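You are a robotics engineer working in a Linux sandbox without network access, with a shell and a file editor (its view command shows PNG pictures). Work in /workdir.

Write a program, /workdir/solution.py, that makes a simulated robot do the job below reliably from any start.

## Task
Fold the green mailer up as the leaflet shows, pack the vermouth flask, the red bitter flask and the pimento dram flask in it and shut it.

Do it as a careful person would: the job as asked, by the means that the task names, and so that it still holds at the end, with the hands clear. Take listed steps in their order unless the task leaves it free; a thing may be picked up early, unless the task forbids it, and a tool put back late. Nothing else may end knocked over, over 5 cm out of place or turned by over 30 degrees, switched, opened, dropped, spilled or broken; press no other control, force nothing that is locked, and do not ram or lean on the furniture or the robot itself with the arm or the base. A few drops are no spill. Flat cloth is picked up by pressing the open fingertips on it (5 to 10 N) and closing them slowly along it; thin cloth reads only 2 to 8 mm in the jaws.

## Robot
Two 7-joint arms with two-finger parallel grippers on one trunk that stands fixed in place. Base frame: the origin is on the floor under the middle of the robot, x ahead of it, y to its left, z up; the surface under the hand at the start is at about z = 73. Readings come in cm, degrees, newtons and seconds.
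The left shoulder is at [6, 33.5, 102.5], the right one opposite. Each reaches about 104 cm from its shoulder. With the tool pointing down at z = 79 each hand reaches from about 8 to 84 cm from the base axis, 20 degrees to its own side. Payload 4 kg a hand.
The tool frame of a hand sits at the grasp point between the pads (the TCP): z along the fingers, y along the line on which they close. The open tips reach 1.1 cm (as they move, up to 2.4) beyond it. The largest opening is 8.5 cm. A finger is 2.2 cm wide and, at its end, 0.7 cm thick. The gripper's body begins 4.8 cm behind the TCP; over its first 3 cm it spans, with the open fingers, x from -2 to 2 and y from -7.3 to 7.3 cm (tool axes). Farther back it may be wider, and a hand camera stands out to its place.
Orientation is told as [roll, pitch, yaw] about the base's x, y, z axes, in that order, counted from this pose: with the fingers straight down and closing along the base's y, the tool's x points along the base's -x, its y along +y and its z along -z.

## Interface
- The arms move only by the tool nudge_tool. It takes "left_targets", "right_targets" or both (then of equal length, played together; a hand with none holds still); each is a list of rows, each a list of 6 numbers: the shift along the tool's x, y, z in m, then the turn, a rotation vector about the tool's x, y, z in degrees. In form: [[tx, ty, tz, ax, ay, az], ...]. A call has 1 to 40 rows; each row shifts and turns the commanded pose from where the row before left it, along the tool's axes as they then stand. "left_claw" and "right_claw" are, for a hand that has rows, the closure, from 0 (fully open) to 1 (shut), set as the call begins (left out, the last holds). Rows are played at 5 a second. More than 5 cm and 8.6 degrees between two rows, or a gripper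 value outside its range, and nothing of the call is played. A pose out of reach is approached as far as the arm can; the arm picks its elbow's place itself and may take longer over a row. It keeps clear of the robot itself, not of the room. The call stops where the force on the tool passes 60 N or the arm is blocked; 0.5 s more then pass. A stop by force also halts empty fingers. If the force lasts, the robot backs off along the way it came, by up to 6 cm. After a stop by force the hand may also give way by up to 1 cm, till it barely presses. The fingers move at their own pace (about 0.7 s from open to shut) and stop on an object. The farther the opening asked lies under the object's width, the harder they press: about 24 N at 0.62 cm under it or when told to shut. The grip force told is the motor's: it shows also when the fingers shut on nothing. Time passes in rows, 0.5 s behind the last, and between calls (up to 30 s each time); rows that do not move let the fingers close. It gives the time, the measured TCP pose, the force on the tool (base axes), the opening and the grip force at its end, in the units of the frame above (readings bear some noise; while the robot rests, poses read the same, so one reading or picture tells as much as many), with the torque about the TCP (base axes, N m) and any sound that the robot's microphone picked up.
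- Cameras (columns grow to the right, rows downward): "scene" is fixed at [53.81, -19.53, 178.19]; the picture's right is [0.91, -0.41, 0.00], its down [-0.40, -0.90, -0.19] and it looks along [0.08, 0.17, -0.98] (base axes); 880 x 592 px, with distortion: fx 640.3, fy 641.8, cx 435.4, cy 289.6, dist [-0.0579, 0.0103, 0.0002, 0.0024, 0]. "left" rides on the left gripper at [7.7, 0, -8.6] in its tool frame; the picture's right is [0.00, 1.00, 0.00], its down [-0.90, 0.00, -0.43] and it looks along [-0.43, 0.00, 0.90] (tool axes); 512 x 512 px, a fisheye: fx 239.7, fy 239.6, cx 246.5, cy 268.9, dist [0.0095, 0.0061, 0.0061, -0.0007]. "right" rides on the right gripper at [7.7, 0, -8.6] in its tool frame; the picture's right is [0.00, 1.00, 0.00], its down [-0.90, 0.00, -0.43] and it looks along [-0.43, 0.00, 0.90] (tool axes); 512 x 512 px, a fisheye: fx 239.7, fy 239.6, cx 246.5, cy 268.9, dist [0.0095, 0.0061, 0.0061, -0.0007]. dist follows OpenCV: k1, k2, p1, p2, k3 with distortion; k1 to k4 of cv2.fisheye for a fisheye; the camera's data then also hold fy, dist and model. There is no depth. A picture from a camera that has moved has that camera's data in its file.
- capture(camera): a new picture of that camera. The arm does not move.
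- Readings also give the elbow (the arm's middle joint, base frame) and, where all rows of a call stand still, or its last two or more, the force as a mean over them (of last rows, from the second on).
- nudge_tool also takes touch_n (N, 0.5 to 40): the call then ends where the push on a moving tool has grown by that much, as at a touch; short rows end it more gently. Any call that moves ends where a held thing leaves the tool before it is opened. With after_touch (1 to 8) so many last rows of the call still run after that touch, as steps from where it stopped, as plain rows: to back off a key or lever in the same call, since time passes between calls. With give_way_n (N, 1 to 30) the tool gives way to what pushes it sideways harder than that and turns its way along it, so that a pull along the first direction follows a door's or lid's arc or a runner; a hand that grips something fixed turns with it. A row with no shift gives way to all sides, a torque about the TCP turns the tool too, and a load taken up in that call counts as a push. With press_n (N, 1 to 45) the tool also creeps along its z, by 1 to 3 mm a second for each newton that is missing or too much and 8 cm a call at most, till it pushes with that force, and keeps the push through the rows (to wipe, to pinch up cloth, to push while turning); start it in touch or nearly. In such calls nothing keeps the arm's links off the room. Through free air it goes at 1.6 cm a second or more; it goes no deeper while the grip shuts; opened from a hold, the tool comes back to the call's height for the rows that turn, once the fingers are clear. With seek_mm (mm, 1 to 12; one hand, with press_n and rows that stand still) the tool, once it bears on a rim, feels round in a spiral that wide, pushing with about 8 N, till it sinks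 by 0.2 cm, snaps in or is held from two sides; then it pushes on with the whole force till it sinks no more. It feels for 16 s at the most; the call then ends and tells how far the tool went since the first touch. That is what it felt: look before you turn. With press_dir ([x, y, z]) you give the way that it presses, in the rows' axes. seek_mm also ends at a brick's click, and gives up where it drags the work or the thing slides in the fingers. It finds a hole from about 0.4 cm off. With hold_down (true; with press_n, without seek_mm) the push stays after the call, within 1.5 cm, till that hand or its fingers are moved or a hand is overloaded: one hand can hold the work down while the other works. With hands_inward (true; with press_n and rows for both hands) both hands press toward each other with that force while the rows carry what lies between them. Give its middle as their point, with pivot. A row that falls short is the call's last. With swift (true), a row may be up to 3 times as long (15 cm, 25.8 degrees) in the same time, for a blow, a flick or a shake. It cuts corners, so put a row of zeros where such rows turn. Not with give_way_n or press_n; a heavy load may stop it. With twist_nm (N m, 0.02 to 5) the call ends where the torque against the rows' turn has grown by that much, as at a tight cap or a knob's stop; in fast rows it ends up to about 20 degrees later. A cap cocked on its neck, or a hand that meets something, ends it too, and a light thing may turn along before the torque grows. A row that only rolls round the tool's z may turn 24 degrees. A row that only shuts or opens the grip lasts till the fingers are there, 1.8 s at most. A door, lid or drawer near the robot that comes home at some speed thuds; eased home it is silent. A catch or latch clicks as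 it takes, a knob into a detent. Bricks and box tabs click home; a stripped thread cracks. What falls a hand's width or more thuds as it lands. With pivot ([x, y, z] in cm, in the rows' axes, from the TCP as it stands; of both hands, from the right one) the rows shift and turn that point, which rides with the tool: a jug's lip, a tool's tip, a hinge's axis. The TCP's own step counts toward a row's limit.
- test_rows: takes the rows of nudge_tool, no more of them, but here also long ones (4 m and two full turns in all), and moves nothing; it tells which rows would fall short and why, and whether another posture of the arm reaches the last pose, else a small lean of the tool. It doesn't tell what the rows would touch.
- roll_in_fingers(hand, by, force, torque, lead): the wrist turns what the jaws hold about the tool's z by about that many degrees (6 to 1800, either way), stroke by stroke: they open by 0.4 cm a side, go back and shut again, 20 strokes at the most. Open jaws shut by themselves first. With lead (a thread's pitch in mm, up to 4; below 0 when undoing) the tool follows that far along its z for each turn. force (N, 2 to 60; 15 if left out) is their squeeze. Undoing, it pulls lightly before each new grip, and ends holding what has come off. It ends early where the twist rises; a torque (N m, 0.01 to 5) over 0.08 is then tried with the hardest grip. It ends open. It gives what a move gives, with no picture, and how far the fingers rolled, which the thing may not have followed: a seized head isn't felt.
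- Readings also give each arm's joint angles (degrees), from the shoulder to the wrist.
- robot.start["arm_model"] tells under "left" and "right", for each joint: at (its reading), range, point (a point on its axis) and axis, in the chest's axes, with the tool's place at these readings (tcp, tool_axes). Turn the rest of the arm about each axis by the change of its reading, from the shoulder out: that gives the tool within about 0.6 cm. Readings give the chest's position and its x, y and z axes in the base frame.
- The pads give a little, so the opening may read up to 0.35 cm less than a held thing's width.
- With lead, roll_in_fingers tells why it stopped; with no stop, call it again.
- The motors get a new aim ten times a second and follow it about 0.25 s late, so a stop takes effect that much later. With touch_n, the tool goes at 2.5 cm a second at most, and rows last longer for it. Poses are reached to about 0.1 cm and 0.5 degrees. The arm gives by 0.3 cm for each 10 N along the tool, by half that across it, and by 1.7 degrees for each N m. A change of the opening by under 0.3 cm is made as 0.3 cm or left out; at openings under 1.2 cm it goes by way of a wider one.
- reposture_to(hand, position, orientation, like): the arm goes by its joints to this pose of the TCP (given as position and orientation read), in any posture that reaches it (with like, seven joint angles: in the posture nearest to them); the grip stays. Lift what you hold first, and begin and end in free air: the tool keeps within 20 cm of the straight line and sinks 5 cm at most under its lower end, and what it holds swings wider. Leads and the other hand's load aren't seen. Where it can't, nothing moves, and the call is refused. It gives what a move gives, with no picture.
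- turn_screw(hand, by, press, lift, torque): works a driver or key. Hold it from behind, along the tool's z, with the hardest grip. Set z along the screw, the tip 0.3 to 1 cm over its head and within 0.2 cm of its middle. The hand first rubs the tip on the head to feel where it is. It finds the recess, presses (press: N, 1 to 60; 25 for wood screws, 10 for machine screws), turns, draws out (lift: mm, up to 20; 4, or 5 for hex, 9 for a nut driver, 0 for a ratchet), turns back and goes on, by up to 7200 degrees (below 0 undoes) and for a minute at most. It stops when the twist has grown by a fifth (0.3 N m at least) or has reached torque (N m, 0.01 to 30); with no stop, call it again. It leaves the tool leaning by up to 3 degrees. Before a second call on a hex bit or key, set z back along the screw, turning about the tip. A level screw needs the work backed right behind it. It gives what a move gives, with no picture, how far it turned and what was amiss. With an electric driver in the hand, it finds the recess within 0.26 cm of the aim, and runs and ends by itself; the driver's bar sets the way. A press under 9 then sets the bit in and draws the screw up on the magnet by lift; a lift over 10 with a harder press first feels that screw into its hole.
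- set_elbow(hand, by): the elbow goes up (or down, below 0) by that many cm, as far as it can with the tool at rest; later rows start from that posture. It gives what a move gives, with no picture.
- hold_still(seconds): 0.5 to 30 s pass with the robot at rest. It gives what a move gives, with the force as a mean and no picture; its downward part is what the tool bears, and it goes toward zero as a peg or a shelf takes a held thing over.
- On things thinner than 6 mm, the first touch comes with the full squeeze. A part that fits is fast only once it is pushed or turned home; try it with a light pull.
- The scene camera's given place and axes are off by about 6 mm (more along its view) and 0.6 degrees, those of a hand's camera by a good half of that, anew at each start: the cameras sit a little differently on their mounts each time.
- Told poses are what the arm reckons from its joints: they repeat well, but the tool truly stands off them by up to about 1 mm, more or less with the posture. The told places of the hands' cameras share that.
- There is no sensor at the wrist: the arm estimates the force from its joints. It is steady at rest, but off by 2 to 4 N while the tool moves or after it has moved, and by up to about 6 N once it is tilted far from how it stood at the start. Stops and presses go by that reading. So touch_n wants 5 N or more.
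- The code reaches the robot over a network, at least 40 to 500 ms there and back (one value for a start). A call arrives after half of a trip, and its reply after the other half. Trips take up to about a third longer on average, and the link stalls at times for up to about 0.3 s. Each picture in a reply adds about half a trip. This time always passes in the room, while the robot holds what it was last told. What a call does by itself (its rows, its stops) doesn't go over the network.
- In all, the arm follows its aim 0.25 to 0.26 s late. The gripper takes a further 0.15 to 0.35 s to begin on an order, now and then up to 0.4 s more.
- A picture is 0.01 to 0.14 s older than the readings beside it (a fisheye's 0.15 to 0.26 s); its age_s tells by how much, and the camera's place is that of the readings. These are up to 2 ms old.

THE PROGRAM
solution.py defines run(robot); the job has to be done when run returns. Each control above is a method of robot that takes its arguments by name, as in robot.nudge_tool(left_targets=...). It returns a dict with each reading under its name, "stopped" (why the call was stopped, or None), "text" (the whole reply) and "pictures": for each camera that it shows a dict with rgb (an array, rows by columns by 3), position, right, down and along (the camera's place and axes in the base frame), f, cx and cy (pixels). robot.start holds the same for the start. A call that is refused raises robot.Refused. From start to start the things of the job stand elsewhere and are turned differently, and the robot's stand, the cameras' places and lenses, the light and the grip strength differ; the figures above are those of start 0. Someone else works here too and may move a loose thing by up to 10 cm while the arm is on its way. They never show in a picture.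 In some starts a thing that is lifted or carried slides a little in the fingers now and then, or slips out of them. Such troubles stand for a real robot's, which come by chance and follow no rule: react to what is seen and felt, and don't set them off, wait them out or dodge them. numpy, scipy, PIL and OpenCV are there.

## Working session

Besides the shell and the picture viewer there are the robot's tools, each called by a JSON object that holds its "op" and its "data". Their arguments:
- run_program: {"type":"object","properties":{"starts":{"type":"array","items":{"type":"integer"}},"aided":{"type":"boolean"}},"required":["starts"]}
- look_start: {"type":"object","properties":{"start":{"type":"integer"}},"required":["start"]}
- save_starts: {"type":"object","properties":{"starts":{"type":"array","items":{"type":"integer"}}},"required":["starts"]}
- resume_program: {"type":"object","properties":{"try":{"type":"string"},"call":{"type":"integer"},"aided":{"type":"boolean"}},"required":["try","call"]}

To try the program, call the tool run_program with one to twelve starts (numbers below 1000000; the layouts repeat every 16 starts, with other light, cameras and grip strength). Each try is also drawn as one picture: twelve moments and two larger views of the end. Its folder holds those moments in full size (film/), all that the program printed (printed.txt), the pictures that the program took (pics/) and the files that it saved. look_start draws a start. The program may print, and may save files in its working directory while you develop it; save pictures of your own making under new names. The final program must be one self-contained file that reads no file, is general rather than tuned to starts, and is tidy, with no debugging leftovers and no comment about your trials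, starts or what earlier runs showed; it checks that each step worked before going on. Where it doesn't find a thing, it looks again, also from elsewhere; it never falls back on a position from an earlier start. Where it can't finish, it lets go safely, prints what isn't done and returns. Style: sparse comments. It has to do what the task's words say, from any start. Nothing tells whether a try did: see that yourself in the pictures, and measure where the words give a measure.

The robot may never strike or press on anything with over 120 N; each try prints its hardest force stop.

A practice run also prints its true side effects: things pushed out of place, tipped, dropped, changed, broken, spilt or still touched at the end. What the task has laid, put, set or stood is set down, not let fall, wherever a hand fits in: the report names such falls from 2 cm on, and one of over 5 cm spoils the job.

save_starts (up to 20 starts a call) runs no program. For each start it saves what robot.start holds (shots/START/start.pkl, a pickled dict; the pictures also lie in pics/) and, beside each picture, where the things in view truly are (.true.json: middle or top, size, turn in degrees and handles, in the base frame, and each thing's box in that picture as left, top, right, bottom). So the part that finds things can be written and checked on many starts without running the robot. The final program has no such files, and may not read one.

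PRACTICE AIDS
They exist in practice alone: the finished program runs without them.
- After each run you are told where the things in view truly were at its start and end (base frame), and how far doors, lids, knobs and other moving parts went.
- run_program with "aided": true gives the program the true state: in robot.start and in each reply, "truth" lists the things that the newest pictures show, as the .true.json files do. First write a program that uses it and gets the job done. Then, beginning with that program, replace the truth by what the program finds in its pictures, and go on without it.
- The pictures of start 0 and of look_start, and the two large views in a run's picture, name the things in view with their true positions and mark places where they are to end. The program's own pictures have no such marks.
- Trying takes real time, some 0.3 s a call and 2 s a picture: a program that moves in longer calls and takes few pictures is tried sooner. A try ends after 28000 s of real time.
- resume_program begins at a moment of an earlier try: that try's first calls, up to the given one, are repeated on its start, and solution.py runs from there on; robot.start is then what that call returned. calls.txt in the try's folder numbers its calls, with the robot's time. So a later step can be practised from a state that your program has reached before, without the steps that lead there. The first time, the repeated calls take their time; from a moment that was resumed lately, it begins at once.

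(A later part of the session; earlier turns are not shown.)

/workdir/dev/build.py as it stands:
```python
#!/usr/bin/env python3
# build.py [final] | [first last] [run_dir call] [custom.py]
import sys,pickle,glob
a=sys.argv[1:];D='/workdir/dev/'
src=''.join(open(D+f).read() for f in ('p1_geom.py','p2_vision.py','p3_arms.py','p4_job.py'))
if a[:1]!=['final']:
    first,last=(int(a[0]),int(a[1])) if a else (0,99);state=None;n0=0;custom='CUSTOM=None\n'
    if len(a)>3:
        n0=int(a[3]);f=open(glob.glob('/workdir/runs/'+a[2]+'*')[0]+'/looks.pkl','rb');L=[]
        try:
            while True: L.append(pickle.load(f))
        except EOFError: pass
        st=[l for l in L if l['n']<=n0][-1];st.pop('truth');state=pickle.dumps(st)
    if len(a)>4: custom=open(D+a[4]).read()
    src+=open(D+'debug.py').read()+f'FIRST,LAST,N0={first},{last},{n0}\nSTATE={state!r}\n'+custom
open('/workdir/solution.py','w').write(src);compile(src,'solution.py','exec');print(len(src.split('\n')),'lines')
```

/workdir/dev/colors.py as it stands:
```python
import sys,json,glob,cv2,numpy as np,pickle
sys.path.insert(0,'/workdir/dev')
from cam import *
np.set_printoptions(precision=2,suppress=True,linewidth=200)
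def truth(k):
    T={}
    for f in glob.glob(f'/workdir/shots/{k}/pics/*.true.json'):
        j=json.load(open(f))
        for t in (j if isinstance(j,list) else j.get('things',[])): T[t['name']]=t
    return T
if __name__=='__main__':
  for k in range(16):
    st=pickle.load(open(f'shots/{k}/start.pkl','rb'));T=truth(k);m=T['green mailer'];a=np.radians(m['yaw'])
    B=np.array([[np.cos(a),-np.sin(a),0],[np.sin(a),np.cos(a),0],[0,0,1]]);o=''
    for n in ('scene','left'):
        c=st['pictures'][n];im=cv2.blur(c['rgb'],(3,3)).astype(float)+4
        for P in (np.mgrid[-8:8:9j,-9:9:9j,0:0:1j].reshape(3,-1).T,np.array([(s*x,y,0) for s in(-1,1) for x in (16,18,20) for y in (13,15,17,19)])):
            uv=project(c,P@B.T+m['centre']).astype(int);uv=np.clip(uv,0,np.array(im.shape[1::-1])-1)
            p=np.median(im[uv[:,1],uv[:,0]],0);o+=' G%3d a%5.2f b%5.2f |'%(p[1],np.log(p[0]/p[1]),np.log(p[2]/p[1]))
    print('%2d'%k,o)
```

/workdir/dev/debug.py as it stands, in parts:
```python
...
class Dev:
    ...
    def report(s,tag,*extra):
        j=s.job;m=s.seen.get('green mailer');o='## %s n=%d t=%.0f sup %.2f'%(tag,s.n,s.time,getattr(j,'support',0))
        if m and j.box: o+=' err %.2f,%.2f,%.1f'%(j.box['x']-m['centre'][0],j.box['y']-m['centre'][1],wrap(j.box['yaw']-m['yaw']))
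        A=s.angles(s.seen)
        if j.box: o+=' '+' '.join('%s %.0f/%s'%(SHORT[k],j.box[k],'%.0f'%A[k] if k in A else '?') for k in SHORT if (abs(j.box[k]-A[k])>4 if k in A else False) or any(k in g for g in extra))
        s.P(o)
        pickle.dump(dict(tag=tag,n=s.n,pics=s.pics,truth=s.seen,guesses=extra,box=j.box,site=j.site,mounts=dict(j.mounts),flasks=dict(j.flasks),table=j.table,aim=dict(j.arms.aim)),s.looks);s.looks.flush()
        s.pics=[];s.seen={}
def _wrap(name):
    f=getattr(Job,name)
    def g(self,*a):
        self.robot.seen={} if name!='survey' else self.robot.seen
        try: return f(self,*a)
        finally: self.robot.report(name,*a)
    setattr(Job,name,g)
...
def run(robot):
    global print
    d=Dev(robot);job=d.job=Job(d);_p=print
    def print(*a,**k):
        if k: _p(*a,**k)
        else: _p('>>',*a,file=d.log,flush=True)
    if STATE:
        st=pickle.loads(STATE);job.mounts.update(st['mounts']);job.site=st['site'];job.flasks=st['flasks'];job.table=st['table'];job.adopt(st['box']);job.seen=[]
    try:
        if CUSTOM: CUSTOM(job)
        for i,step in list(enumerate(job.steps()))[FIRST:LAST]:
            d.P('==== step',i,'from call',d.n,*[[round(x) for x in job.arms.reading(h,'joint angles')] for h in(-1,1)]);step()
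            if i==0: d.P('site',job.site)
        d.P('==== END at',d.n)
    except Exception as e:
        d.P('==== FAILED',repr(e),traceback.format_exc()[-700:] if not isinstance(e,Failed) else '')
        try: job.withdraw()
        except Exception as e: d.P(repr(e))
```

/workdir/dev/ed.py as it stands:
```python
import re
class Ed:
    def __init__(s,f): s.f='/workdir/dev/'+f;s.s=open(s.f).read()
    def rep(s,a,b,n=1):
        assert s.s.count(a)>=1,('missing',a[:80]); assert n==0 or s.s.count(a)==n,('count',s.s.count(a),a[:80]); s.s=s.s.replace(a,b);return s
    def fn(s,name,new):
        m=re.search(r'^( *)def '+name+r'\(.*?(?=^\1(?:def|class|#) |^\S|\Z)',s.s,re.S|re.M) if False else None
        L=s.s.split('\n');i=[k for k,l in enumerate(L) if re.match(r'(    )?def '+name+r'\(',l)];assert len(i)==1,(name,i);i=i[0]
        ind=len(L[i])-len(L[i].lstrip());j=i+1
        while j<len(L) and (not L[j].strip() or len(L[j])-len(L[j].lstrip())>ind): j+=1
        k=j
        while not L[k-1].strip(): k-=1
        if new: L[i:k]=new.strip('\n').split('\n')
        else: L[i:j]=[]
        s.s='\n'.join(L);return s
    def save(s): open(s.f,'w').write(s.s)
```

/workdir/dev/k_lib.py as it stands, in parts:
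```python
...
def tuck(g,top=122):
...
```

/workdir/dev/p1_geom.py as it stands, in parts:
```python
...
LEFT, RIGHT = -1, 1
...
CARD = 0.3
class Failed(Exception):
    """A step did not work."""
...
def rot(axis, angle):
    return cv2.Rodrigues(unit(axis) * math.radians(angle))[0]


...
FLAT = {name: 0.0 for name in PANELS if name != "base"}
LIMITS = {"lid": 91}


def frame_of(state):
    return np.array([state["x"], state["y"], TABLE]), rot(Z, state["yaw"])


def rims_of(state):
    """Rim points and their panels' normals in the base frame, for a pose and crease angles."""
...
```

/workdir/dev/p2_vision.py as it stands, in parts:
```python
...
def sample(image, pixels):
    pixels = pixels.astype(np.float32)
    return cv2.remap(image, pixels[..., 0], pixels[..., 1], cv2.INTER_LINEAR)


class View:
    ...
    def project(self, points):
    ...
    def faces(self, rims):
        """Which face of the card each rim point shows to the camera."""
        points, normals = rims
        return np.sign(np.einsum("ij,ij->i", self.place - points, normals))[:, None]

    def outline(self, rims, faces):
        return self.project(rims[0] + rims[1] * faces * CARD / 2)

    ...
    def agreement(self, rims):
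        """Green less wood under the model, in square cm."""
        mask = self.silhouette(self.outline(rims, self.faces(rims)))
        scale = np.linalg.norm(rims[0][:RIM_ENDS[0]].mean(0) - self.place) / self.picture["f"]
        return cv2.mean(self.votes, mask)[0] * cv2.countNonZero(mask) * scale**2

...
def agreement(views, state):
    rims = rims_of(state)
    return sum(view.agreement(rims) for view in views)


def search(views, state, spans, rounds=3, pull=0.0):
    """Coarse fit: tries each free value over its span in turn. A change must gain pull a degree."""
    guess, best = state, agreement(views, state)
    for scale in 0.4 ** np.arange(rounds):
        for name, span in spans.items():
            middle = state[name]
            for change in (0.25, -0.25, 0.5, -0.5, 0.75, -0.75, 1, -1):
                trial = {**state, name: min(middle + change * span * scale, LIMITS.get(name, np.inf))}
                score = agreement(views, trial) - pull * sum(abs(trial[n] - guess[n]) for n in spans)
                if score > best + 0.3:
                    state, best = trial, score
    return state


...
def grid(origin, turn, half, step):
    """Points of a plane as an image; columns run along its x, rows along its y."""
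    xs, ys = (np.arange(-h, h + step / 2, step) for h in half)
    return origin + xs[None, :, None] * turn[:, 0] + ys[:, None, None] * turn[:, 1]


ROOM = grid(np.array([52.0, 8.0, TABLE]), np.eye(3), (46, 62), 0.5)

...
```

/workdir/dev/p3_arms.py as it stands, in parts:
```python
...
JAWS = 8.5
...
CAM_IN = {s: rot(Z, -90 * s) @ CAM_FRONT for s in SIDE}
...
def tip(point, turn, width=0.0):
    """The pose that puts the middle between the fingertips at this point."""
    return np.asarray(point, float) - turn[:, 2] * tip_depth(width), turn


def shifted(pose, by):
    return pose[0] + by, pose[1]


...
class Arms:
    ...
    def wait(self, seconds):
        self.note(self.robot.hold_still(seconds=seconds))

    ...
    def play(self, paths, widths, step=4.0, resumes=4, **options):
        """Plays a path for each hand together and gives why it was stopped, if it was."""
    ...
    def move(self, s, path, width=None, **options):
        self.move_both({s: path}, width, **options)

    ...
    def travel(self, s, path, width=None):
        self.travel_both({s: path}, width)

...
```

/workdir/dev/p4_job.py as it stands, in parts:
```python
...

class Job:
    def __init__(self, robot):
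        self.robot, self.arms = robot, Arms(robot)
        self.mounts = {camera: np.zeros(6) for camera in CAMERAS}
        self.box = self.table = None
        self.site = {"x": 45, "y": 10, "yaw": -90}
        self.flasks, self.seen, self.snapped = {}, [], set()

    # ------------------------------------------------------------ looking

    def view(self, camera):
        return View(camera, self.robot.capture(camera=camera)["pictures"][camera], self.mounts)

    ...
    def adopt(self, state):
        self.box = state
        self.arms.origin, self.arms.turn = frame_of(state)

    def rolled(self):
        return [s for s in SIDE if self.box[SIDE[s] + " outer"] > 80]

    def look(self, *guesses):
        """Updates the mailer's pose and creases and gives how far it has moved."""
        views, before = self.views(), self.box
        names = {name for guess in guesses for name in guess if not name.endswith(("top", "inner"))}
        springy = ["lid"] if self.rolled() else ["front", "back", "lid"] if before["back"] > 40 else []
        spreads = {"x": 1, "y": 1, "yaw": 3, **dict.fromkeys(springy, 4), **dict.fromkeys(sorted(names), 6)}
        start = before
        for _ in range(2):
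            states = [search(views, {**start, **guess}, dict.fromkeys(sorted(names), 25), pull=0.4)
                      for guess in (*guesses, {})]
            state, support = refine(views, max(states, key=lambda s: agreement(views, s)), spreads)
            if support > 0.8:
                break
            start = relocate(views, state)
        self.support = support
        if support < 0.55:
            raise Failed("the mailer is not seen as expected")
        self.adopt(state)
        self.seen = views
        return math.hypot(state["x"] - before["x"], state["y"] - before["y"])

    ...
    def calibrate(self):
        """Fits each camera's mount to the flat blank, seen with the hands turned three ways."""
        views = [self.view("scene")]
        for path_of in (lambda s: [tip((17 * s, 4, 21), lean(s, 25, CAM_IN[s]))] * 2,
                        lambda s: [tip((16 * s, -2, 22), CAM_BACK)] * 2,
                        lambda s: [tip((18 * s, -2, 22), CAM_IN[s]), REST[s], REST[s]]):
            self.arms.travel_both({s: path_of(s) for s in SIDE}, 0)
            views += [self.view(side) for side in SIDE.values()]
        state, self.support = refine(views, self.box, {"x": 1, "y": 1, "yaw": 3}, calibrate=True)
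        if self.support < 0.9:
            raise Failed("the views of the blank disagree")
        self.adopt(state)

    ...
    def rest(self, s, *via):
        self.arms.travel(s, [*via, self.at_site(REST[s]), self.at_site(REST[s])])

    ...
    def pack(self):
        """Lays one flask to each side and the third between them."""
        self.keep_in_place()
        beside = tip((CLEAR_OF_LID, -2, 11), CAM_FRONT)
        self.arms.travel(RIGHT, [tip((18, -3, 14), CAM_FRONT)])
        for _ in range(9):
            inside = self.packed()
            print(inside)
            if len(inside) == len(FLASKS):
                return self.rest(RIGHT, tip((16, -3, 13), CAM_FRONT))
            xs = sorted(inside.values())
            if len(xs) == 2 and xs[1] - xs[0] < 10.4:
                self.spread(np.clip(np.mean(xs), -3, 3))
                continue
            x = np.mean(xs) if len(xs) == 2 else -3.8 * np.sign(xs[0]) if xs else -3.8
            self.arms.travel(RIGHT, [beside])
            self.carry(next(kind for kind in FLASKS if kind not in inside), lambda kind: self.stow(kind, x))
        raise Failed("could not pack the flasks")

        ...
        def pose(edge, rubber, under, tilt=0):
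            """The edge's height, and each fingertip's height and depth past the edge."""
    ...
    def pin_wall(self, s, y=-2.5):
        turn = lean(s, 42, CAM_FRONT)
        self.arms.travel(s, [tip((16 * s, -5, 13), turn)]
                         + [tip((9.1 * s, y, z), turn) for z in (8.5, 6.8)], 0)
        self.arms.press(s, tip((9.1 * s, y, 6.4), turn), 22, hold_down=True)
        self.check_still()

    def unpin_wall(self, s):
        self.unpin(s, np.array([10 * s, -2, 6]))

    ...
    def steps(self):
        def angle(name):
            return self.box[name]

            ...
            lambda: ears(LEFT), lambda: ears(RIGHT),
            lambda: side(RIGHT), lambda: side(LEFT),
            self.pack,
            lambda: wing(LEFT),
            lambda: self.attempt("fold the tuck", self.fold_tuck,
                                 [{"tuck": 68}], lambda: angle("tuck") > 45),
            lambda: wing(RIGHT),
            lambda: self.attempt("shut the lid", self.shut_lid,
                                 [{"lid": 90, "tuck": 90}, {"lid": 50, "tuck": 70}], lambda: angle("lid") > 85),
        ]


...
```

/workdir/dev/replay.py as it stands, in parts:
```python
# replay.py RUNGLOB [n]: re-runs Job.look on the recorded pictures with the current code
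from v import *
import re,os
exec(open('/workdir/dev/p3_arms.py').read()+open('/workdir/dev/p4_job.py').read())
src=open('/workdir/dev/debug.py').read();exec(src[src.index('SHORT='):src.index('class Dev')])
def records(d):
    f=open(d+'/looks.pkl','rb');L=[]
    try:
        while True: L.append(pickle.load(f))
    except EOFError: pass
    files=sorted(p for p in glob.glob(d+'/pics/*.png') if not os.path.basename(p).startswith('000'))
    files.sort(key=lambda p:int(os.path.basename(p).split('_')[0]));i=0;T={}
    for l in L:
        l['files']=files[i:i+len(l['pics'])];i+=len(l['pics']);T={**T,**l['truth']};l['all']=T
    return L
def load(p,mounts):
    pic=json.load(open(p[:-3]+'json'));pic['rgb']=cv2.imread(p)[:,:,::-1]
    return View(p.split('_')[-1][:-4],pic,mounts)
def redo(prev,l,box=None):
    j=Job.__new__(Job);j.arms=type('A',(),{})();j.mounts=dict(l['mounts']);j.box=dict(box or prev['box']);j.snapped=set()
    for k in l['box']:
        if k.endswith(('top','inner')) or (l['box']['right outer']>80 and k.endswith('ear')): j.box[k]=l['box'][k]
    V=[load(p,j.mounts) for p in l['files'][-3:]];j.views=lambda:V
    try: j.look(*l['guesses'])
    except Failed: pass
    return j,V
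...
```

{"op": "resume_program", "data": {"try": "041_start8", "call": 387, "aided": true}}

```text
start 8: the program ran to its end; ended at 779 s after 65 calls; force stops 0; side effects: none; picture: runs/045_start8/film.png
truly, at the start (base frame, cm): green mailer middle [46.5, 9.1, 73.2], turned -126.0 degrees; vermouth flask middle [37.1, -14.1, 74.2], turned -4.0 degrees; green mailer inside top [46.8, 8.9, 73.3], turned -126.0 degrees; red bitter flask middle [60.5, -10.8, 74.4], turned -115.0 degrees; pimento dram flask middle [61.8, -21.7, 74.1], turned 56.0 degrees; green mailer left outer wall middle [53.9, 19.3, 73.2], turned to -0.0 degrees (shut 90.0, open 0.0); green mailer left wall top middle [55.7, 21.8, 73.2], turned to -0.0 degrees (shut 90.0, open 0.0); green mailer left back ear middle [60.5, 13.9, 73.2], turned to -0.0 degrees (shut 90.0, open 0.0); green mailer left front ear middle [46.7, 23.9, 73.2], turned to -0.0 degrees (shut 90.0, open 0.0); green mailer left inner wall middle [57.4, 24.3, 73.2], turned to -0.0 degrees (shut 90.0, open 0.0); green mailer back wall middle [53.5, 4.1, 73.2], turned to 0.0 degrees (shut 90.0, open 0.0); green mailer front wall middle [39.5, 14.2, 73.2], turned to -0.0 degrees (shut 90.0, open 0.0); green mailer left lid wing middle [66.7, 7.7, 73.1], turned to 0.0 degrees (shut 90.0, open 0.0); green mailer lid middle [60.3, -0.9, 73.1], turned to -0.0 degrees (shut 90.0, open 0.0); green mailer right lid wing middle [54.2, -9.7, 73.1], turned to 0.0 degrees (shut 90.0, open 0.0); green mailer right outer wall middle [39.1, -1.1, 73.2], turned to 0.0 degrees (shut 90.0, open 0.0)
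truly, at the end (base frame, cm): green mailer left wall top middle [42.9, 23.6, 78.6], turned to 92.7 degrees (shut 90.0, open 0.0); green mailer right wall top middle [43.9, 4.6, 78.6], turned to 92.9 degrees (shut 90.0, open 0.0); green mailer left outer wall middle [42.9, 23.9, 75.9], turned to 89.5 degrees (shut 90.0, open 0.0); green mailer left lid wing middle [43.0, 22.7, 76.4], turned to 93.4 degrees (shut 90.0, open 0.0); green mailer left inner wall middle [43.0, 23.2, 75.9], turned to 86.6 degrees (shut 90.0, open 0.0); green mailer right outer wall middle [43.9, 4.2, 75.9], turned to 89.5 degrees (shut 90.0, open 0.0); green mailer right lid wing middle [43.8, 5.5, 76.4], turned to 92.7 degrees (shut 90.0, open 0.0); green mailer right inner wall middle [43.9, 5.0, 75.9], turned to 86.4 degrees (shut 90.0, open 0.0); green mailer lid middle [43.4, 14.1, 78.4], turned to 91.1 degrees (shut 90.0, open 0.0); green mailer front wall middle [37.5, 13.8, 75.9], turned to 89.2 degrees (shut 90.0, open 0.0); green mailer tuck flap middle [37.8, 13.8, 75.8], turned to 88.5 degrees (shut 90.0, open 0.0); green mailer back wall middle [49.2, 14.4, 75.9], turned to 91.2 degrees (shut 90.0, open 0.0)
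truly, parts that move: green mailer left outer wall turns from 90 (shut) to 0 (open) degrees: -0 at the start, -0 to 90.5 on the way, 89.5 at the end; green mailer left wall top turns from 90 (shut) to 0 (open) degrees: -0 at the start, -0 to 93.9 on the way, 92.7 at the end; green mailer left back ear turns from 90 (shut) to 0 (open) degrees: -0 at the start, -0 to -0 on the way, -0 at the end; green mailer left front ear turns from 90 (shut) to 0 (open) degrees: -0 at the start, -0 to 89.5 on the way, 89.5 at the end; green mailer left inner wall turns from 90 (shut) to 0 (open) degrees: -0 at the start, -0 to 86.6 on the way, 86.6 at the end; green mailer back wall turns from 90 (shut) to 0 (open) degrees: 0 at the start, 0 to 91.4 on the way, 91.2 at the end; green mailer front wall turns from 90 (shut) to 0 (open) degrees: -0 at the start, -0 to 89.5 on the way, 89.2 at the end; green mailer left lid wing turns from 90 (shut) to 0 (open) degrees: 0 at the start, 0 to 93.7 on the way, 93.4 at the end
```

```bash
cd /workdir; awk '/step 11/,/NONE/' runs/045*/log.txt | cut -c1-170
```

```text
==== step 11 from call 418 [-83, 78, -104, 114, 40, 63, 158] [-48, 58, -94, 128, 64, 26, 108]
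419 pin_wall:1283 l -10.6,-5.1,8.5 f1,-1,0 w0.0 |  
420 pin_wall:1285 l -10.6,-5.1,7.6 f-1,-2,21 w0.0 |  
## look n=423 t=739 sup 0.93 err 0.18,0.10,0.4 
424 shut_lid:1341 r 1.0,2.9,14.8 f0,-1,1 w8.5 |  
425 shut_lid:1342 r 1.0,-4.0,13.5 f-1,2,4 w8.5 | L=44 
426 shut_lid:1345 r 1.0,-3.5,13.7 f0,1,3 w7.4 | B=91 
427 shut_lid:1345 r 1.1,-2.7,13.7 f1,5,2 w6.4 |  
428 shut_lid:1345 r 1.0,-2.2,13.9 f-1,3,2 w5.2 | T=72 
429 shut_lid:1345 r 1.0,-2.2,13.8 f-1,1,5 w4.5 | T=87 
430 shut_lid:1345 r 1.0,-2.2,13.6 f0,-1,6 w3.9 | T=100 
431 shut_lid:1345 r 1.0,-2.2,13.6 f0,-0,5 w3.4 | T=113 
432 shut_lid:1347 r 1.0,-2.2,13.6 f0,-0,5 w3.4 |  
433 shut_lid:1347 r 1.0,-2.7,13.0 f-0,-2,3 w3.4 | L=50 
434 shut_lid:1347 r 1.0,-3.2,12.2 f-0,-2,5 w3.4 | L=54 T=114 
435 shut_lid:1347 r 1.0,-3.7,11.6 f0,-1,3 w3.4 | L=58 
436 shut_lid:1347 r 1.0,-4.0,10.9 f0,-1,2 w3.4 | L=62 
437 shut_lid:1347 r 1.0,-4.4,10.2 f0,-0,1 w3.4 | L=67 
438 shut_lid:1347 r 1.0,-4.6,9.5 f-1,-2,2 w3.4 | L=71 
439 unpin:789 l -10.7,-5.1,7.9 f1,2,2 w0.0 | box(43.5,14.1,73.1 y-87 t0) P(43.8,13.9,74.4 y-87 t0) 
440 unpin:790 l -20.5,-1.6,22.6 f1,3,-0 w0.0 | B=90 T=112 
443 look:647 cap lfe=90
## look n=443 t=764 sup 0.94 err -0.02,0.03,-0.4 L 72/71 T 106/112
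444 shut_lid:1352 r 1.0,-4.7,9.3 f-1,-0,1 w3.9 | T=102 
445 shut_lid:1353 r 1.0,-4.7,9.5 f1,1,-0 w4.4 |  
446 shut_lid:1354 r 1.0,-4.4,8.7 f1,0,4 w4.4 | B=91 L=85 T=94 
447 shut_lid:1355 r 1.0,-3.9,7.6 f2,4,12 w4.6 | L=91 T=88 
448 shut_lid:1356 |  
449 shut_lid:1357 r 22.7,-3.4,22.8 f1,-0,0 w4.4 |  
## look n=452 t=779 sup 0.97 err 0.03,0.01,-0.2 L 110/91 T 90/88
==== END at 452
```

```bash
cd /workdir/dev; cat v.py; python3 - <<'E'
import sys; sys.argv=['x']
from replay import *
L=records(glob.glob('/workdir/runs/045*')[0]);l=L[-1];prev=L[-2]
j,V=redo(prev,l)
print({k:round(v,1) for k,v in j.box.items()})
for lid in (110,100,91,88,85,82,78,70):
    print(lid,[round(v.agreement(rims_of({**j.box,'lid':lid,'tuck':90})),1) for v in V])
ims=[]
for v in V:
    st={**j.box,'lid':91,'tuck':90};r=rims_of(st);px=v.outline(r,v.faces(r));c=px.mean(0).astype(int)
    im=np.ascontiguousarray(v.picture['rgb'][:,:,::-1]);cl=np.dstack([v.wood*0,(v.green>.5)*200,v.wood*200]).astype(np.uint8)
    col=[]
    for I in (im,cl):
        I=cv2.resize(I[c[1]-70:c[1]+70,c[0]-70:c[0]+70],None,fx=3,fy=3)
        for p in px: cv2.circle(I,tuple(((p-c+70+.5)*3).astype(int)),1,(255,0,255),-1)
        col.append(I)
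    ims.append(np.vstack(col))
cv2.imwrite('/workdir/pics/a.jpg',np.hstack(ims))
E
```

```text
import sys,json,glob,pickle,time
sys.path.insert(0,'/workdir/dev')
exec(open('/workdir/dev/p1_geom.py').read()+open('/workdir/dev/p2_vision.py').read())
from colors import truth
np.set_printoptions(precision=2,suppress=True,linewidth=200)
def mounts0(): return {c:np.zeros(6) for c in ('scene','left','right')}
def start_views(k):
    st=pickle.load(open(f'/workdir/shots/{k}/start.pkl','rb'));m=mounts0()
    return [View(c,st['pictures'][c],m) for c in m]
def draw(view,state,classes=False):
    im=np.asarray(view.picture['rgb'])[:,:,::-1].copy()
    im=(255*(im/255.)**0.8).astype(np.uint8)
    if classes: im=(im*0.6+100*np.dstack([view.wood*0,view.green>0.5,view.wood])).astype(np.uint8)
    if state:
        r=rims_of(state);px=view.outline(r,view.faces(r))
        for ring in np.split(np.rint(px*8).astype(np.int32),RIM_ENDS[:-1]): cv2.polylines(im,[ring],True,(255,0,255),1,cv2.LINE_AA,3)
        for t in view.edges(r,3)['target']: cv2.circle(im,tuple(np.rint(t).astype(int)),1,(0,255,255),-1)
    return im
def sheet(ims,cols,name='a',sc=1):
    H=max(i.shape[0] for i in ims);W=max(i.shape[1] for i in ims);rows=-(-len(ims)//cols)
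    out=np.zeros((rows*H,cols*W,3),np.uint8)
    for k,im in enumerate(ims): out[k//cols*H:k//cols*H+im.shape[0],k%cols*W:k%cols*W+im.shape[1]]=im
    if sc!=1: out=cv2.resize(out,None,fx=sc,fy=sc,interpolation=cv2.INTER_AREA)
    cv2.imwrite(f'/workdir/pics/{name}.jpg',out,[1,90])
{'front': 90, 'back': 89, 'lid': np.float64(98.9), 'tuck': np.float64(90.0), 'left front ear': 90, 'left back ear': 90, 'left outer': 89.5, 'left top': 90, 'left inner': 90, 'left wing': np.float64(92.6), 'right front ear': 90, 'right back ear': 90, 'right outer': 89.5, 'right top': 90, 'right inner': 90, 'right wing': np.float64(91.1), 'x': np.float64(43.5), 'y': np.float64(14.1), 'yaw': np.float64(-87.4)}
110 [np.float64(244.0), np.float64(248.1), np.float64(234.7)]
100 [np.float64(243.9), np.float64(247.5), np.float64(234.7)]
91 [np.float64(243.8), np.float64(246.9), np.float64(234.3)]
88 [np.float64(243.7), np.float64(246.8), np.float64(234.4)]
85 [np.float64(244.1), np.float64(246.8), np.float64(233.9)]
82 [np.float64(245.7), np.float64(245.9), np.float64(232.2)]
78 [np.float64(248.3), np.float64(243.8), np.float64(229.0)]
70 [np.float64(250.7), np.float64(241.6), np.float64(221.3)]
```

View /workdir/pics/a.jpg

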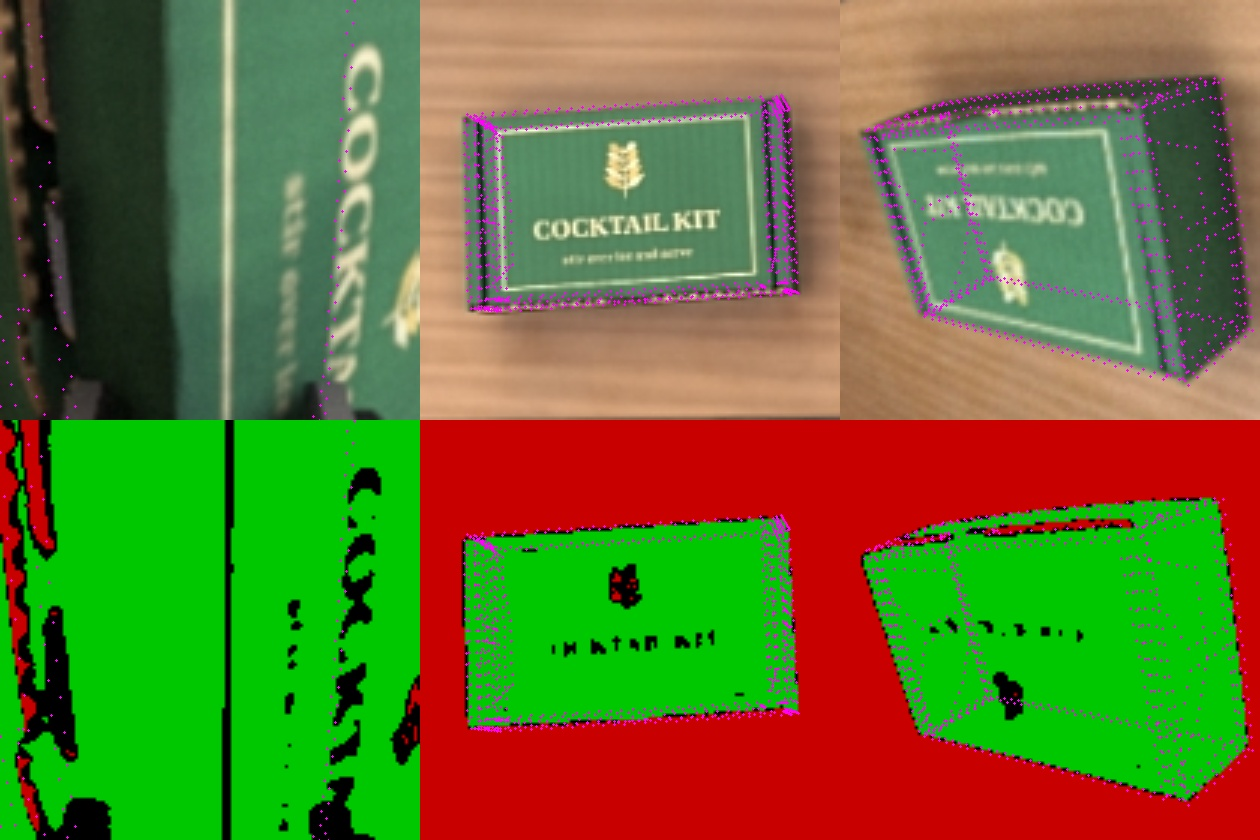

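```bash
cd /workdir/dev; python3 - <<'E'
from ed import Ed
e=Ed('p2_vision.py')
e.rep('''ROOM = grid(''','''def lid_angle(views, state):
    """The angle of a nearly shut lid at which its print looks alike to all cameras."""
    origin, turn = frame_of(state)

    def likeness(angle):
        tilt = turn @ rot(X, angle - 90)
        plane = grid(origin + turn @ (0, 5.85, 5.65) + tilt @ (0, -5.7, CARD / 2), tilt, (8.2, 5.2), 0.15)
        prints = np.array([sample(view.colour[..., 0], view.project(plane)) for view in views])
        prints = [cv2.GaussianBlur(p, (0, 0), 1) - cv2.GaussianBlur(p, (0, 0), 5) for p in prints]
        return np.corrcoef([p.ravel() for p in prints]).sum()

    return max(range(60, 96), key=likeness)


ROOM = grid(''')
e.save()
e=Ed('replay.py')
e.rep("files.sort(key=lambda p:int(os.path.basename(p).split('_')[0]));i=0;T={}","files.sort(key=lambda p:int(os.path.basename(p).split('_')[0]));i=len(files)-sum(len(l['pics']) for l in L);T={}")
e.save()
E
ls ../runs/045*/pics/*.png | head -8; python3 - <<'E'
import sys; sys.argv=['x']
from replay import *
import inspect
src=open('/workdir/dev/p2_vision.py').read();s=src[src.index('def lid_angle'):src.index('ROOM = grid')].replace('return max(range(60, 96), key=likeness)','return [(a,round((likeness(a)-3)/6,2)) for a in (56,60,66,70,72,74,80,84,86,88,89,90,91,92,93,94,96)]').replace('lid_angle','curve');exec(s)
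for r,ks in (('044',(-1,-2)),('045',(-1,-2)),('034_start14',(-1,))):
  L=records(glob.glob('/workdir/runs/'+r+'*')[0])
  for k in ks:
    l=L[k];V=[load(p,l['mounts']) for p in l['files'][-3:]];print([p[-14:] for p in l['files']],lid_angle(V,l['box']),[(a,float(b)) for a,b in curve(V,l['box'])])
E
```

```text
../runs/045_start8/pics/436_right.png
../runs/045_start8/pics/439_scene.png
../runs/045_start8/pics/440_left.png
../runs/045_start8/pics/441_right.png
../runs/045_start8/pics/451_scene.png
../runs/045_start8/pics/452_left.png
../runs/045_start8/pics/453_right.png
../runs/045_start8/pics/456_scene.png
['/494_scene.png', 's/495_left.png', '/496_right.png'] 92 [(56, -0.04), (60, -0.03), (66, 0.06), (70, 0.07), (72, 0.06), (74, 0.05), (80, 0.1), (84, 0.19), (86, 0.26), (88, 0.43), (89, 0.56), (90, 0.73), (91, 0.87), (92, 0.89), (93, 0.79), (94, 0.67), (96, 0.5)]
['/485_scene.png', 's/486_left.png', '/487_right.png'] 73 [(56, 0.04), (60, 0.07), (66, 0.06), (70, 0.19), (72, 0.27), (74, 0.25), (80, 0.02), (84, 0.0), (86, -0.02), (88, -0.04), (89, -0.05), (90, -0.06), (91, -0.07), (92, -0.08), (93, -0.09), (94, -0.09), (96, -0.09)]
['/499_scene.png', 's/500_left.png', '/501_right.png'] 92 [(56, -0.04), (60, -0.03), (66, 0.05), (70, 0.06), (72, 0.06), (74, 0.05), (80, 0.11), (84, 0.2), (86, 0.27), (88, 0.44), (89, 0.57), (90, 0.74), (91, 0.88), (92, 0.89), (93, 0.79), (94, 0.67), (96, 0.5)]
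['/490_scene.png', 's/491_left.png', '/492_right.png'] 70 [(56, 0.09), (60, 0.11), (66, 0.05), (70, 0.24), (72, 0.18), (74, 0.09), (80, 0.12), (84, 0.05), (86, 0.03), (88, 0.0), (89, -0.01), (90, -0.02), (91, -0.03), (92, -0.04), (93, -0.05), (94, -0.06), (96, -0.08)]
['/639_scene.png', 's/640_left.png', '/641_right.png'] 60 [(56, 0.1), (60, 0.22), (66, 0.08), (70, 0.17), (72, 0.17), (74, 0.16), (80, 0.07), (84, 0.04), (86, 0.04), (88, 0.03), (89, 0.02), (90, 0.02), (91, 0.02), (92, 0.04), (93, 0.06), (94, 0.08), (96, 0.09)]
```

```bash
cd /workdir; awk '/step 7/,/step 8/' runs/041_start8/log.txt | cut -c1-150;  awk '/step 7/,/step 8/' runs/041_start0/log.txt | grep -E ">>|spread|set_down|look" | cut -c1-190
```

```text
==== step 7 from call 294 [-82, 81, -106, 114, 43, 66, 156] [-48, 53, -87, 128, 57, 20, 114]
295 pack:1034 r 18.0,-3.1,16.4 f-1,3,3 w0.0 |  
296 packed:1024 r -0.0,-1.1,13.4 f-1,0,3 w8.5 |  
>> {}
298 pack:1045 r 26.6,-2.1,13.4 f-0,1,2 w8.5 |  
299 take:911 r 44.4,-7.4,10.0 f-0,-1,1 w6.6 |  
301 take:921 r 44.4,-7.7,5.1 f-1,0,1 w6.6 |  
302 take:922 r 44.4,-7.7,3.0 f-0,2,2 w6.6 |  
303 take:923 r 44.5,-7.7,3.0 f-1,1,4 w4.0 g36 |  
304 lift_flask:944 r 44.5,-7.7,6.2 f-1,1,-1 w4.0 g36 | V(37.6,-30.7,77.3 y-90 t0) 
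305 stow:1006 r 26.5,-2.5,6.2 f-1,1,0 w4.0 g35 | V(42.2,-12.6,77.2 y-88 t0) 
## look n=308 t=559 sup 0.94 err 0.08,-0.05,-0.2 
310 stow:1009 r -3.8,-0.5,5.3 f-1,1,0 w4.0 g36 | V(43.2,17.8,76.3 y-88 t0) 
311 set_down:951 r -3.8,-0.6,3.3 f-1,-1,0 w4.0 g36 | V(43.1,17.8,74.4 y-88 t0) TOUCH
312 set_down:959 r -3.8,-0.6,3.3 f-1,-1,0 w4.4 |  
313 set_down:960 r -3.8,-0.6,13.3 f-2,3,1 w4.4 |  
314 packed:1024 r -0.0,-1.1,13.3 f-1,1,2 w8.5 |  
>> {'vermouth': np.float64(-3.6715690855557104)}
316 pack:1045 r 26.5,-2.1,13.5 f0,1,2 w8.5 |  
317 take:911 r 36.1,2.3,10.0 f-1,2,-0 w6.6 | R(45.6,-25.0,74.1 y-91 t0) 
318 take:913 cap R(44.8,-27.0,74.1 y-91 t0)
319 take:921 r 36.6,1.5,5.3 f-1,2,-0 w6.6 |  
320 take:922 r 36.7,1.5,3.9 f-1,-0,6 w6.6 |  TOUCH
>> red bitter flask: a hand was stopped in row 3 (right hand): the force on the tool changed by as much as was asked; the commanded pose now lies on t
321 withdraw:749 r 36.6,1.6,10.9 f-1,2,1 w6.6 |  
322 withdraw:753 r 36.6,1.4,25.0 f1,-0,1 w6.6 |  
323 rest_upright:737 r 20.9,-4.2,24.3 f-0,-1,0 w6.6 |  
324 rest_upright:738 r 22.7,-2.8,22.6 f1,3,1 w6.6 |  
## look n=327 t=584 sup 0.95 err 0.12,-0.06,-0.2 
328 stand_up:733 r 22.7,-2.8,22.7 f-1,2,2 w6.6 |  
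332 take:911 r 41.2,-0.2,10.0 f1,0,2 w6.6 |  
334 take:921 r 41.0,-0.4,5.2 f1,3,2 w6.6 |  
335 take:922 r 41.1,-0.4,3.0 f-0,0,1 w6.6 |  
336 take:923 r 41.0,-0.4,3.0 f-0,0,3 w4.0 g36 |  
337 lift_flask:944 r 41.1,-0.3,6.3 f1,-1,-1 w4.0 g36 | R(44.9,-27.0,77.4 y-92 t0) 
338 stow:1006 r 26.5,-2.5,6.2 f-1,2,2 w4.0 g36 | R(42.3,-12.5,77.3 y-88 t0) 
## look n=341 t=599 sup 0.95 err 0.07,-0.04,-0.2 
343 stow:1009 r 3.7,-0.5,5.3 f-1,1,1 w4.0 g35 | R(43.5,10.3,76.4 y-88 t0) 
344 set_down:951 r 3.8,-0.5,3.3 f-0,-1,1 w4.0 g36 | R(43.5,10.3,74.4 y-88 t0) TOUCH
345 set_down:959 r 3.8,-0.5,3.3 f-0,-1,0 w4.4 |  
346 set_down:960 r 3.8,-0.6,13.4 f-1,2,2 w4.4 |  
347 packed:1024 r 0.0,-1.1,13.3 f-0,3,1 w8.5 |  
>> {'vermouth': np.float64(-3.6716963009649777), 'red bitter': np.float64(3.812098181660492)}
349 spread:1017 r 0.0,-0.9,5.8 f1,2,1 w0.0 |  
350 spread:1018 r 0.1,-0.9,3.1 f-1,2,2 w0.0 |  
351 spread:1019 r 0.1,-0.9,3.2 f-0,2,1 w4.4 | V(43.0,19.5,74.4 y-87 t0) R(43.5,8.4,74.4 y-89 t0) 
352 spread:1020 r 0.0,-0.9,13.2 f0,4,-0 w4.4 |  
353 packed:1024 r -0.0,-1.1,13.4 f-1,-0,0 w8.5 |  
>> {'vermouth': np.float64(-5.395871336513329), 'red bitter': np.float64(5.6862014811695705)}
355 pack:1045 r 26.6,-2.1,13.4 f-0,1,2 w8.5 |  
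356 take:911 r 36.9,18.1,10.1 f-1,3,0 w6.6 |  
358 take:921 r 36.9,17.9,5.3 f-1,1,2 w6.6 |  
359 take:922 r 36.8,18.0,3.1 f-2,1,1 w6.6 |  
360 take:923 r 36.8,18.0,3.2 f-2,1,1 w4.0 g36 |  
361 lift_flask:944 r 36.8,18.0,6.3 f1,2,1 w4.0 g35 | P(61.7,-21.8,77.3 y55 t0) 
362 stow:1006 r 26.5,-2.5,6.2 f-1,3,0 w4.0 g35 | P(42.2,-12.5,77.2 y-87 t0) 
## look n=365 t=641 sup 0.95 err 0.07,-0.01,-0.2 
367 stow:1009 r 0.1,-0.6,5.3 f-1,1,0 w4.0 g35 | P(43.2,13.9,76.3 y-88 t0) 
368 set_down:951 r 0.2,-0.5,3.4 f-2,1,3 w4.0 g35 | P(43.4,13.9,74.4 y-88 t0) TOUCH
369 set_down:959 r 0.2,-0.5,3.4 f-0,0,2 w4.4 |  
370 set_down:960 r 0.2,-0.5,13.5 f-1,1,2 w4.4 |  
371 packed:1024 r -0.1,-1.0,13.4 f-0,0,0 w8.5 |  
>> {'vermouth': np.float64(-5.395629238664815), 'red bitter': np.float64(5.811435865312011), 'pimento dram': np.float64(0.3352409697446548)}
373 pack:1039 r 22.6,-2.8,22.7 f1,2,-1 w8.5 |  
==== step 8 from call 373 [-82, 81, -106, 114, 43, 66, 156] [-48, 52, -88, 128, 54, 20, 118]
>> {}
>> vermouth flask: the flask is not in the jaws
## look n=298 t=533 sup 0.96 err 0.03,-0.03,-0.6 
## look n=312 t=548 sup 0.90 err 0.00,-0.02,-0.5 
315 set_down:951 r -3.8,-0.5,3.3 f1,-0,2 w4.0 g24 | V(54.8,10.9,74.4 y-98 t0) TOUCH
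316 set_down:959 r -3.8,-0.6,3.3 f0,-0,1 w4.4 |  
317 set_down:960 r -3.8,-0.6,13.4 f0,-0,-0 w4.4 |  
>> {'vermouth': np.float64(-3.881880990340673)}
## look n=330 t=572 sup 0.92 err 0.00,-0.01,-0.6 
333 set_down:951 r 3.8,-0.6,3.3 f0,1,2 w4.1 g24 | R(53.8,3.3,74.4 y-96 t0) TOUCH
334 set_down:959 r 3.8,-0.6,3.3 f-0,1,1 w4.3 |  
335 set_down:960 r 3.8,-0.6,13.2 f1,0,-1 w4.3 |  
>> {'vermouth': np.float64(-3.8821866457570757), 'red bitter': np.float64(3.793200472505565)}
338 spread:1017 r 0.0,-0.9,5.7 f-1,1,0 w0.0 |  
339 spread:1018 r -0.0,-0.9,3.2 f-1,1,1 w0.0 |  
340 spread:1019 r -0.1,-0.9,3.2 f-1,1,1 w4.3 | V(55.0,12.6,74.4 y-97 t0) R(53.6,1.6,74.4 y-99 t0) 
341 spread:1020 r 0.0,-0.9,13.3 f-0,1,1 w4.4 |  
>> {'vermouth': np.float64(-5.649870763534117), 'red bitter': np.float64(5.564180374477104)}
## look n=354 t=613 sup 0.93 err 0.01,-0.01,-0.6 
357 set_down:951 r -0.0,-0.4,3.4 f1,-0,1 w4.0 g24 | P(54.3,7.1,74.4 y-98 t0) TOUCH
358 set_down:959 r -0.0,-0.4,3.4 f1,0,1 w4.4 |  
359 set_down:960 r -0.0,-0.5,13.3 f0,1,-1 w4.4 |  
>> {'vermouth': np.float64(-5.773994982208645), 'red bitter': np.float64(5.704476978508578), 'pimento dram': np.float64(0.031304620193153124)}
```

```bash
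cd /workdir/dev; python3 - <<'E'
from ed import Ed
e=Ed('p2_vision.py')
e.rep('''    """The angle of a nearly shut lid at which its print looks alike to all cameras."""''','''    """The angle of a nearly shut lid at which its print looks alike to all cameras, if there is one."""''')
e.rep('''        return np.corrcoef([p.ravel() for p in prints]).sum()

    return max(range(60, 96), key=likeness)
''','''        return np.corrcoef([p.ravel() for p in prints])[np.triu_indices(len(views), 1)].mean()

    best = max(range(66, 95), key=likeness)
    return best if likeness(best) > 0.4 else None
''')
e.rep("min(middle + change * span * scale, LIMITS.get(name, np.inf))","middle + change * span * scale")
e.save()
e=Ed('p1_geom.py');e.rep('LIMITS = {"lid": 91}\n','');e.save()
e=Ed('p4_job.py')
e.rep('''class Job:
''','''def jaws_on_lid(angle, tilt, width):
    """The far fingertip on the lid, tipped forward so far; the near one reaches over the tuck."""
    point = np.array([1, 5.85, 5.65]) + rot(X, angle) @ (0, 0.15, 8.15)
    return tip(point - rot(X, tilt) @ Y * width / 2, rot(X, tilt) @ CAM_IN[RIGHT], width)


class Job:
''')
e.fn('shut_lid','''    def enter_tuck(self):
        """Squeezes the tuck toward the lid and swings both down till it is behind the front wall."""
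        arms = self.arms
        self.pin_wall(LEFT, -5.1)
        start = self.box["back"] + self.box["lid"] - 90
        ajar = max(start + 2, 48)
        entry = jaws_on_lid(start - 7, 0, JAWS)
        arms.travel(RIGHT, [tip((18, 0, 25), CAM_IN[RIGHT]), shifted(entry, 9 * Z), entry], JAWS)
        arms.move(RIGHT, [jaws_on_lid(a, min(ajar - 62, 0) * (a / ajar) ** 3, JAWS)
                          for a in np.linspace(start, ajar, 9)])
        for tilt, width in ((62, 7.4), (62, 6.3), (60, 5.2), (54, 4.6), (48, 4), (42, 3.3)):
            arms.move(RIGHT, [jaws_on_lid(ajar, ajar - tilt, width)] * 2, width)
        arms.move(RIGHT, [jaws_on_lid(a, a - 42, 3.3) for a in np.linspace(ajar, 73, 9)])
        self.unpin_wall(LEFT)
        self.look({"lid": 72, "tuck": 108}, {"lid": 72, "tuck": 65})
        if self.box["tuck"] < 88:
            raise Failed("the tuck has not gone in")
        for tilt, width in ((25, 3.9), (18, 4.4)):
            arms.move(RIGHT, [jaws_on_lid(74, tilt, width)] * 2, width)
        arms.move(RIGHT, [jaws_on_lid(a, tilt, 4.4) for a, tilt in ((76, 6), (79, 0), (83, -5), (87, -5))])

    def shut_lid(self, attempt):
        arms = self.arms
        if lid_angle(self.seen, self.box):
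            arms.travel(RIGHT, [tip((16, -3, 19), CAM_IN[RIGHT])]
                        + [shifted(jaws_on_lid(87, -5, 4.4), z * Z) for z in (9, 4.5, 3, 1.5, 0)], 4.4)
        else:
            self.enter_tuck()
        arms.play({RIGHT: [jaws_on_lid(99 + 4 * attempt, -5, 4.4)]}, {}, step=0.3, touch_n=15 + 8 * attempt)
        arms.wait(2)
        self.rest(RIGHT, *(shifted(arms.pose(RIGHT), z * Z) for z in (0.5, 1, 3, 6, 16)))

    def is_shut(self):
        return self.box["lid"] > 70 and (lid_angle(self.seen, self.box) or 0) >= 89
''')
e.rep('''{"lid": 50, "tuck": 70}], lambda: angle("lid") > 85),''','''{"lid": 50, "tuck": 70}], self.is_shut),''')
e.rep("            print(inside)\n","")
e.rep("        self.support = support\n","")
e.rep('''        state, self.support = refine(views, self.box, {"x": 1, "y": 1, "yaw": 3}, calibrate=True)
        if self.support < 0.9:''','''        state, support = refine(views, self.box, {"x": 1, "y": 1, "yaw": 3}, calibrate=True)
        if support < 0.9:''')
e.rep('''        if lid_angle(self.seen, self.box):
''','''        if self.box["lid"] > 70 and lid_angle(self.seen, self.box):
''')
e.save()
e=Ed('debug.py')
e.rep("getattr(j,'support',0)","_SUP[0]")
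e.rep("def _wrap(name):","""_SUP=[0];_refine=refine;_lid=lid_angle;_packed=Job.packed
def refine(*a,**k):
    r=_refine(*a,**k);_SUP[0]=r[1];return r
def lid_angle(*a):
    r=_lid(*a);print('lid_angle',r);return r
def _pk(self):
    r=_packed(self);print({k:round(float(v),1) for k,v in r.items()});return r
Job.packed=_pk
def _wrap(name):""")
e.rep("job.adopt(st['box']);job.seen=[]","job.adopt(st['box']);job.seen=[];job.snapped=set(job.rolled())")
e.save()
E
cd ..; python3 dev/build.py 0 99; timeout 500 python3 dev/mock.py 3 | tail -5; tail -5 /tmp/log.txt | cut -c1-200; grep -n "look(" dev/p4_job.py | head -3; python3 - <<'E'
import sys; sys.argv=['x'];sys.path.insert(0,'/workdir/dev')
from replay import *
for r,ks in (('044',(-1,-2,-3)),('045',(-1,-2)),('034_start14',(-1,))):
  L=records(glob.glob('/workdir/runs/'+r+'*')[0])
  for k in ks:
    l=L[k];V=[load(p,l['mounts']) for p in l['files'][-3:]];t=time.time();print(lid_angle(V,l['box']),time.time()-t)
E
```

```text
1537 lines
269 calls 673.0
  File "<string>", line 1504, in lid_angle
  File "<string>", line 275, in lid_angle
  File "<string>", line 273, in likeness
IndexError: invalid index to scalar variable.

105:    def look(self, *guesses):
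232:            self.look(*guesses)
244:        if self.look(*guesses) > 1.2:
92 0.04790520668029785
None 0.05077314376831055
None 0.06413412094116211
92 0.06319880485534668
None 0.0635232925415039
None 0.05229616165161133
numpy/lib/_function_base_impl.py:571: RuntimeWarning: Mean of empty slice.
  avg = a.mean(axis, **keepdims_kw)
numpy/_core/_methods.py:136: RuntimeWarning: invalid value encountered in divide
  ret = um.true_divide(
numpy/lib/_function_base_impl.py:3057: RuntimeWarning: Degrees of freedom <= 0 for slice
  c = cov(x, y, rowvar, dtype=dtype)
numpy/lib/_function_base_impl.py:2914: RuntimeWarning: divide by zero encountered in divide
  c *= np.true_divide(1, fact)
numpy/lib/_function_base_impl.py:2914: RuntimeWarning: invalid value encountered in multiply
  c *= np.true_divide(1, fact)
```

```bash
cd /workdir
cp dev/p4_job.py dev/p4_job.v046; python3 dev/build.py 0 99
```

```text
1537 lines
```

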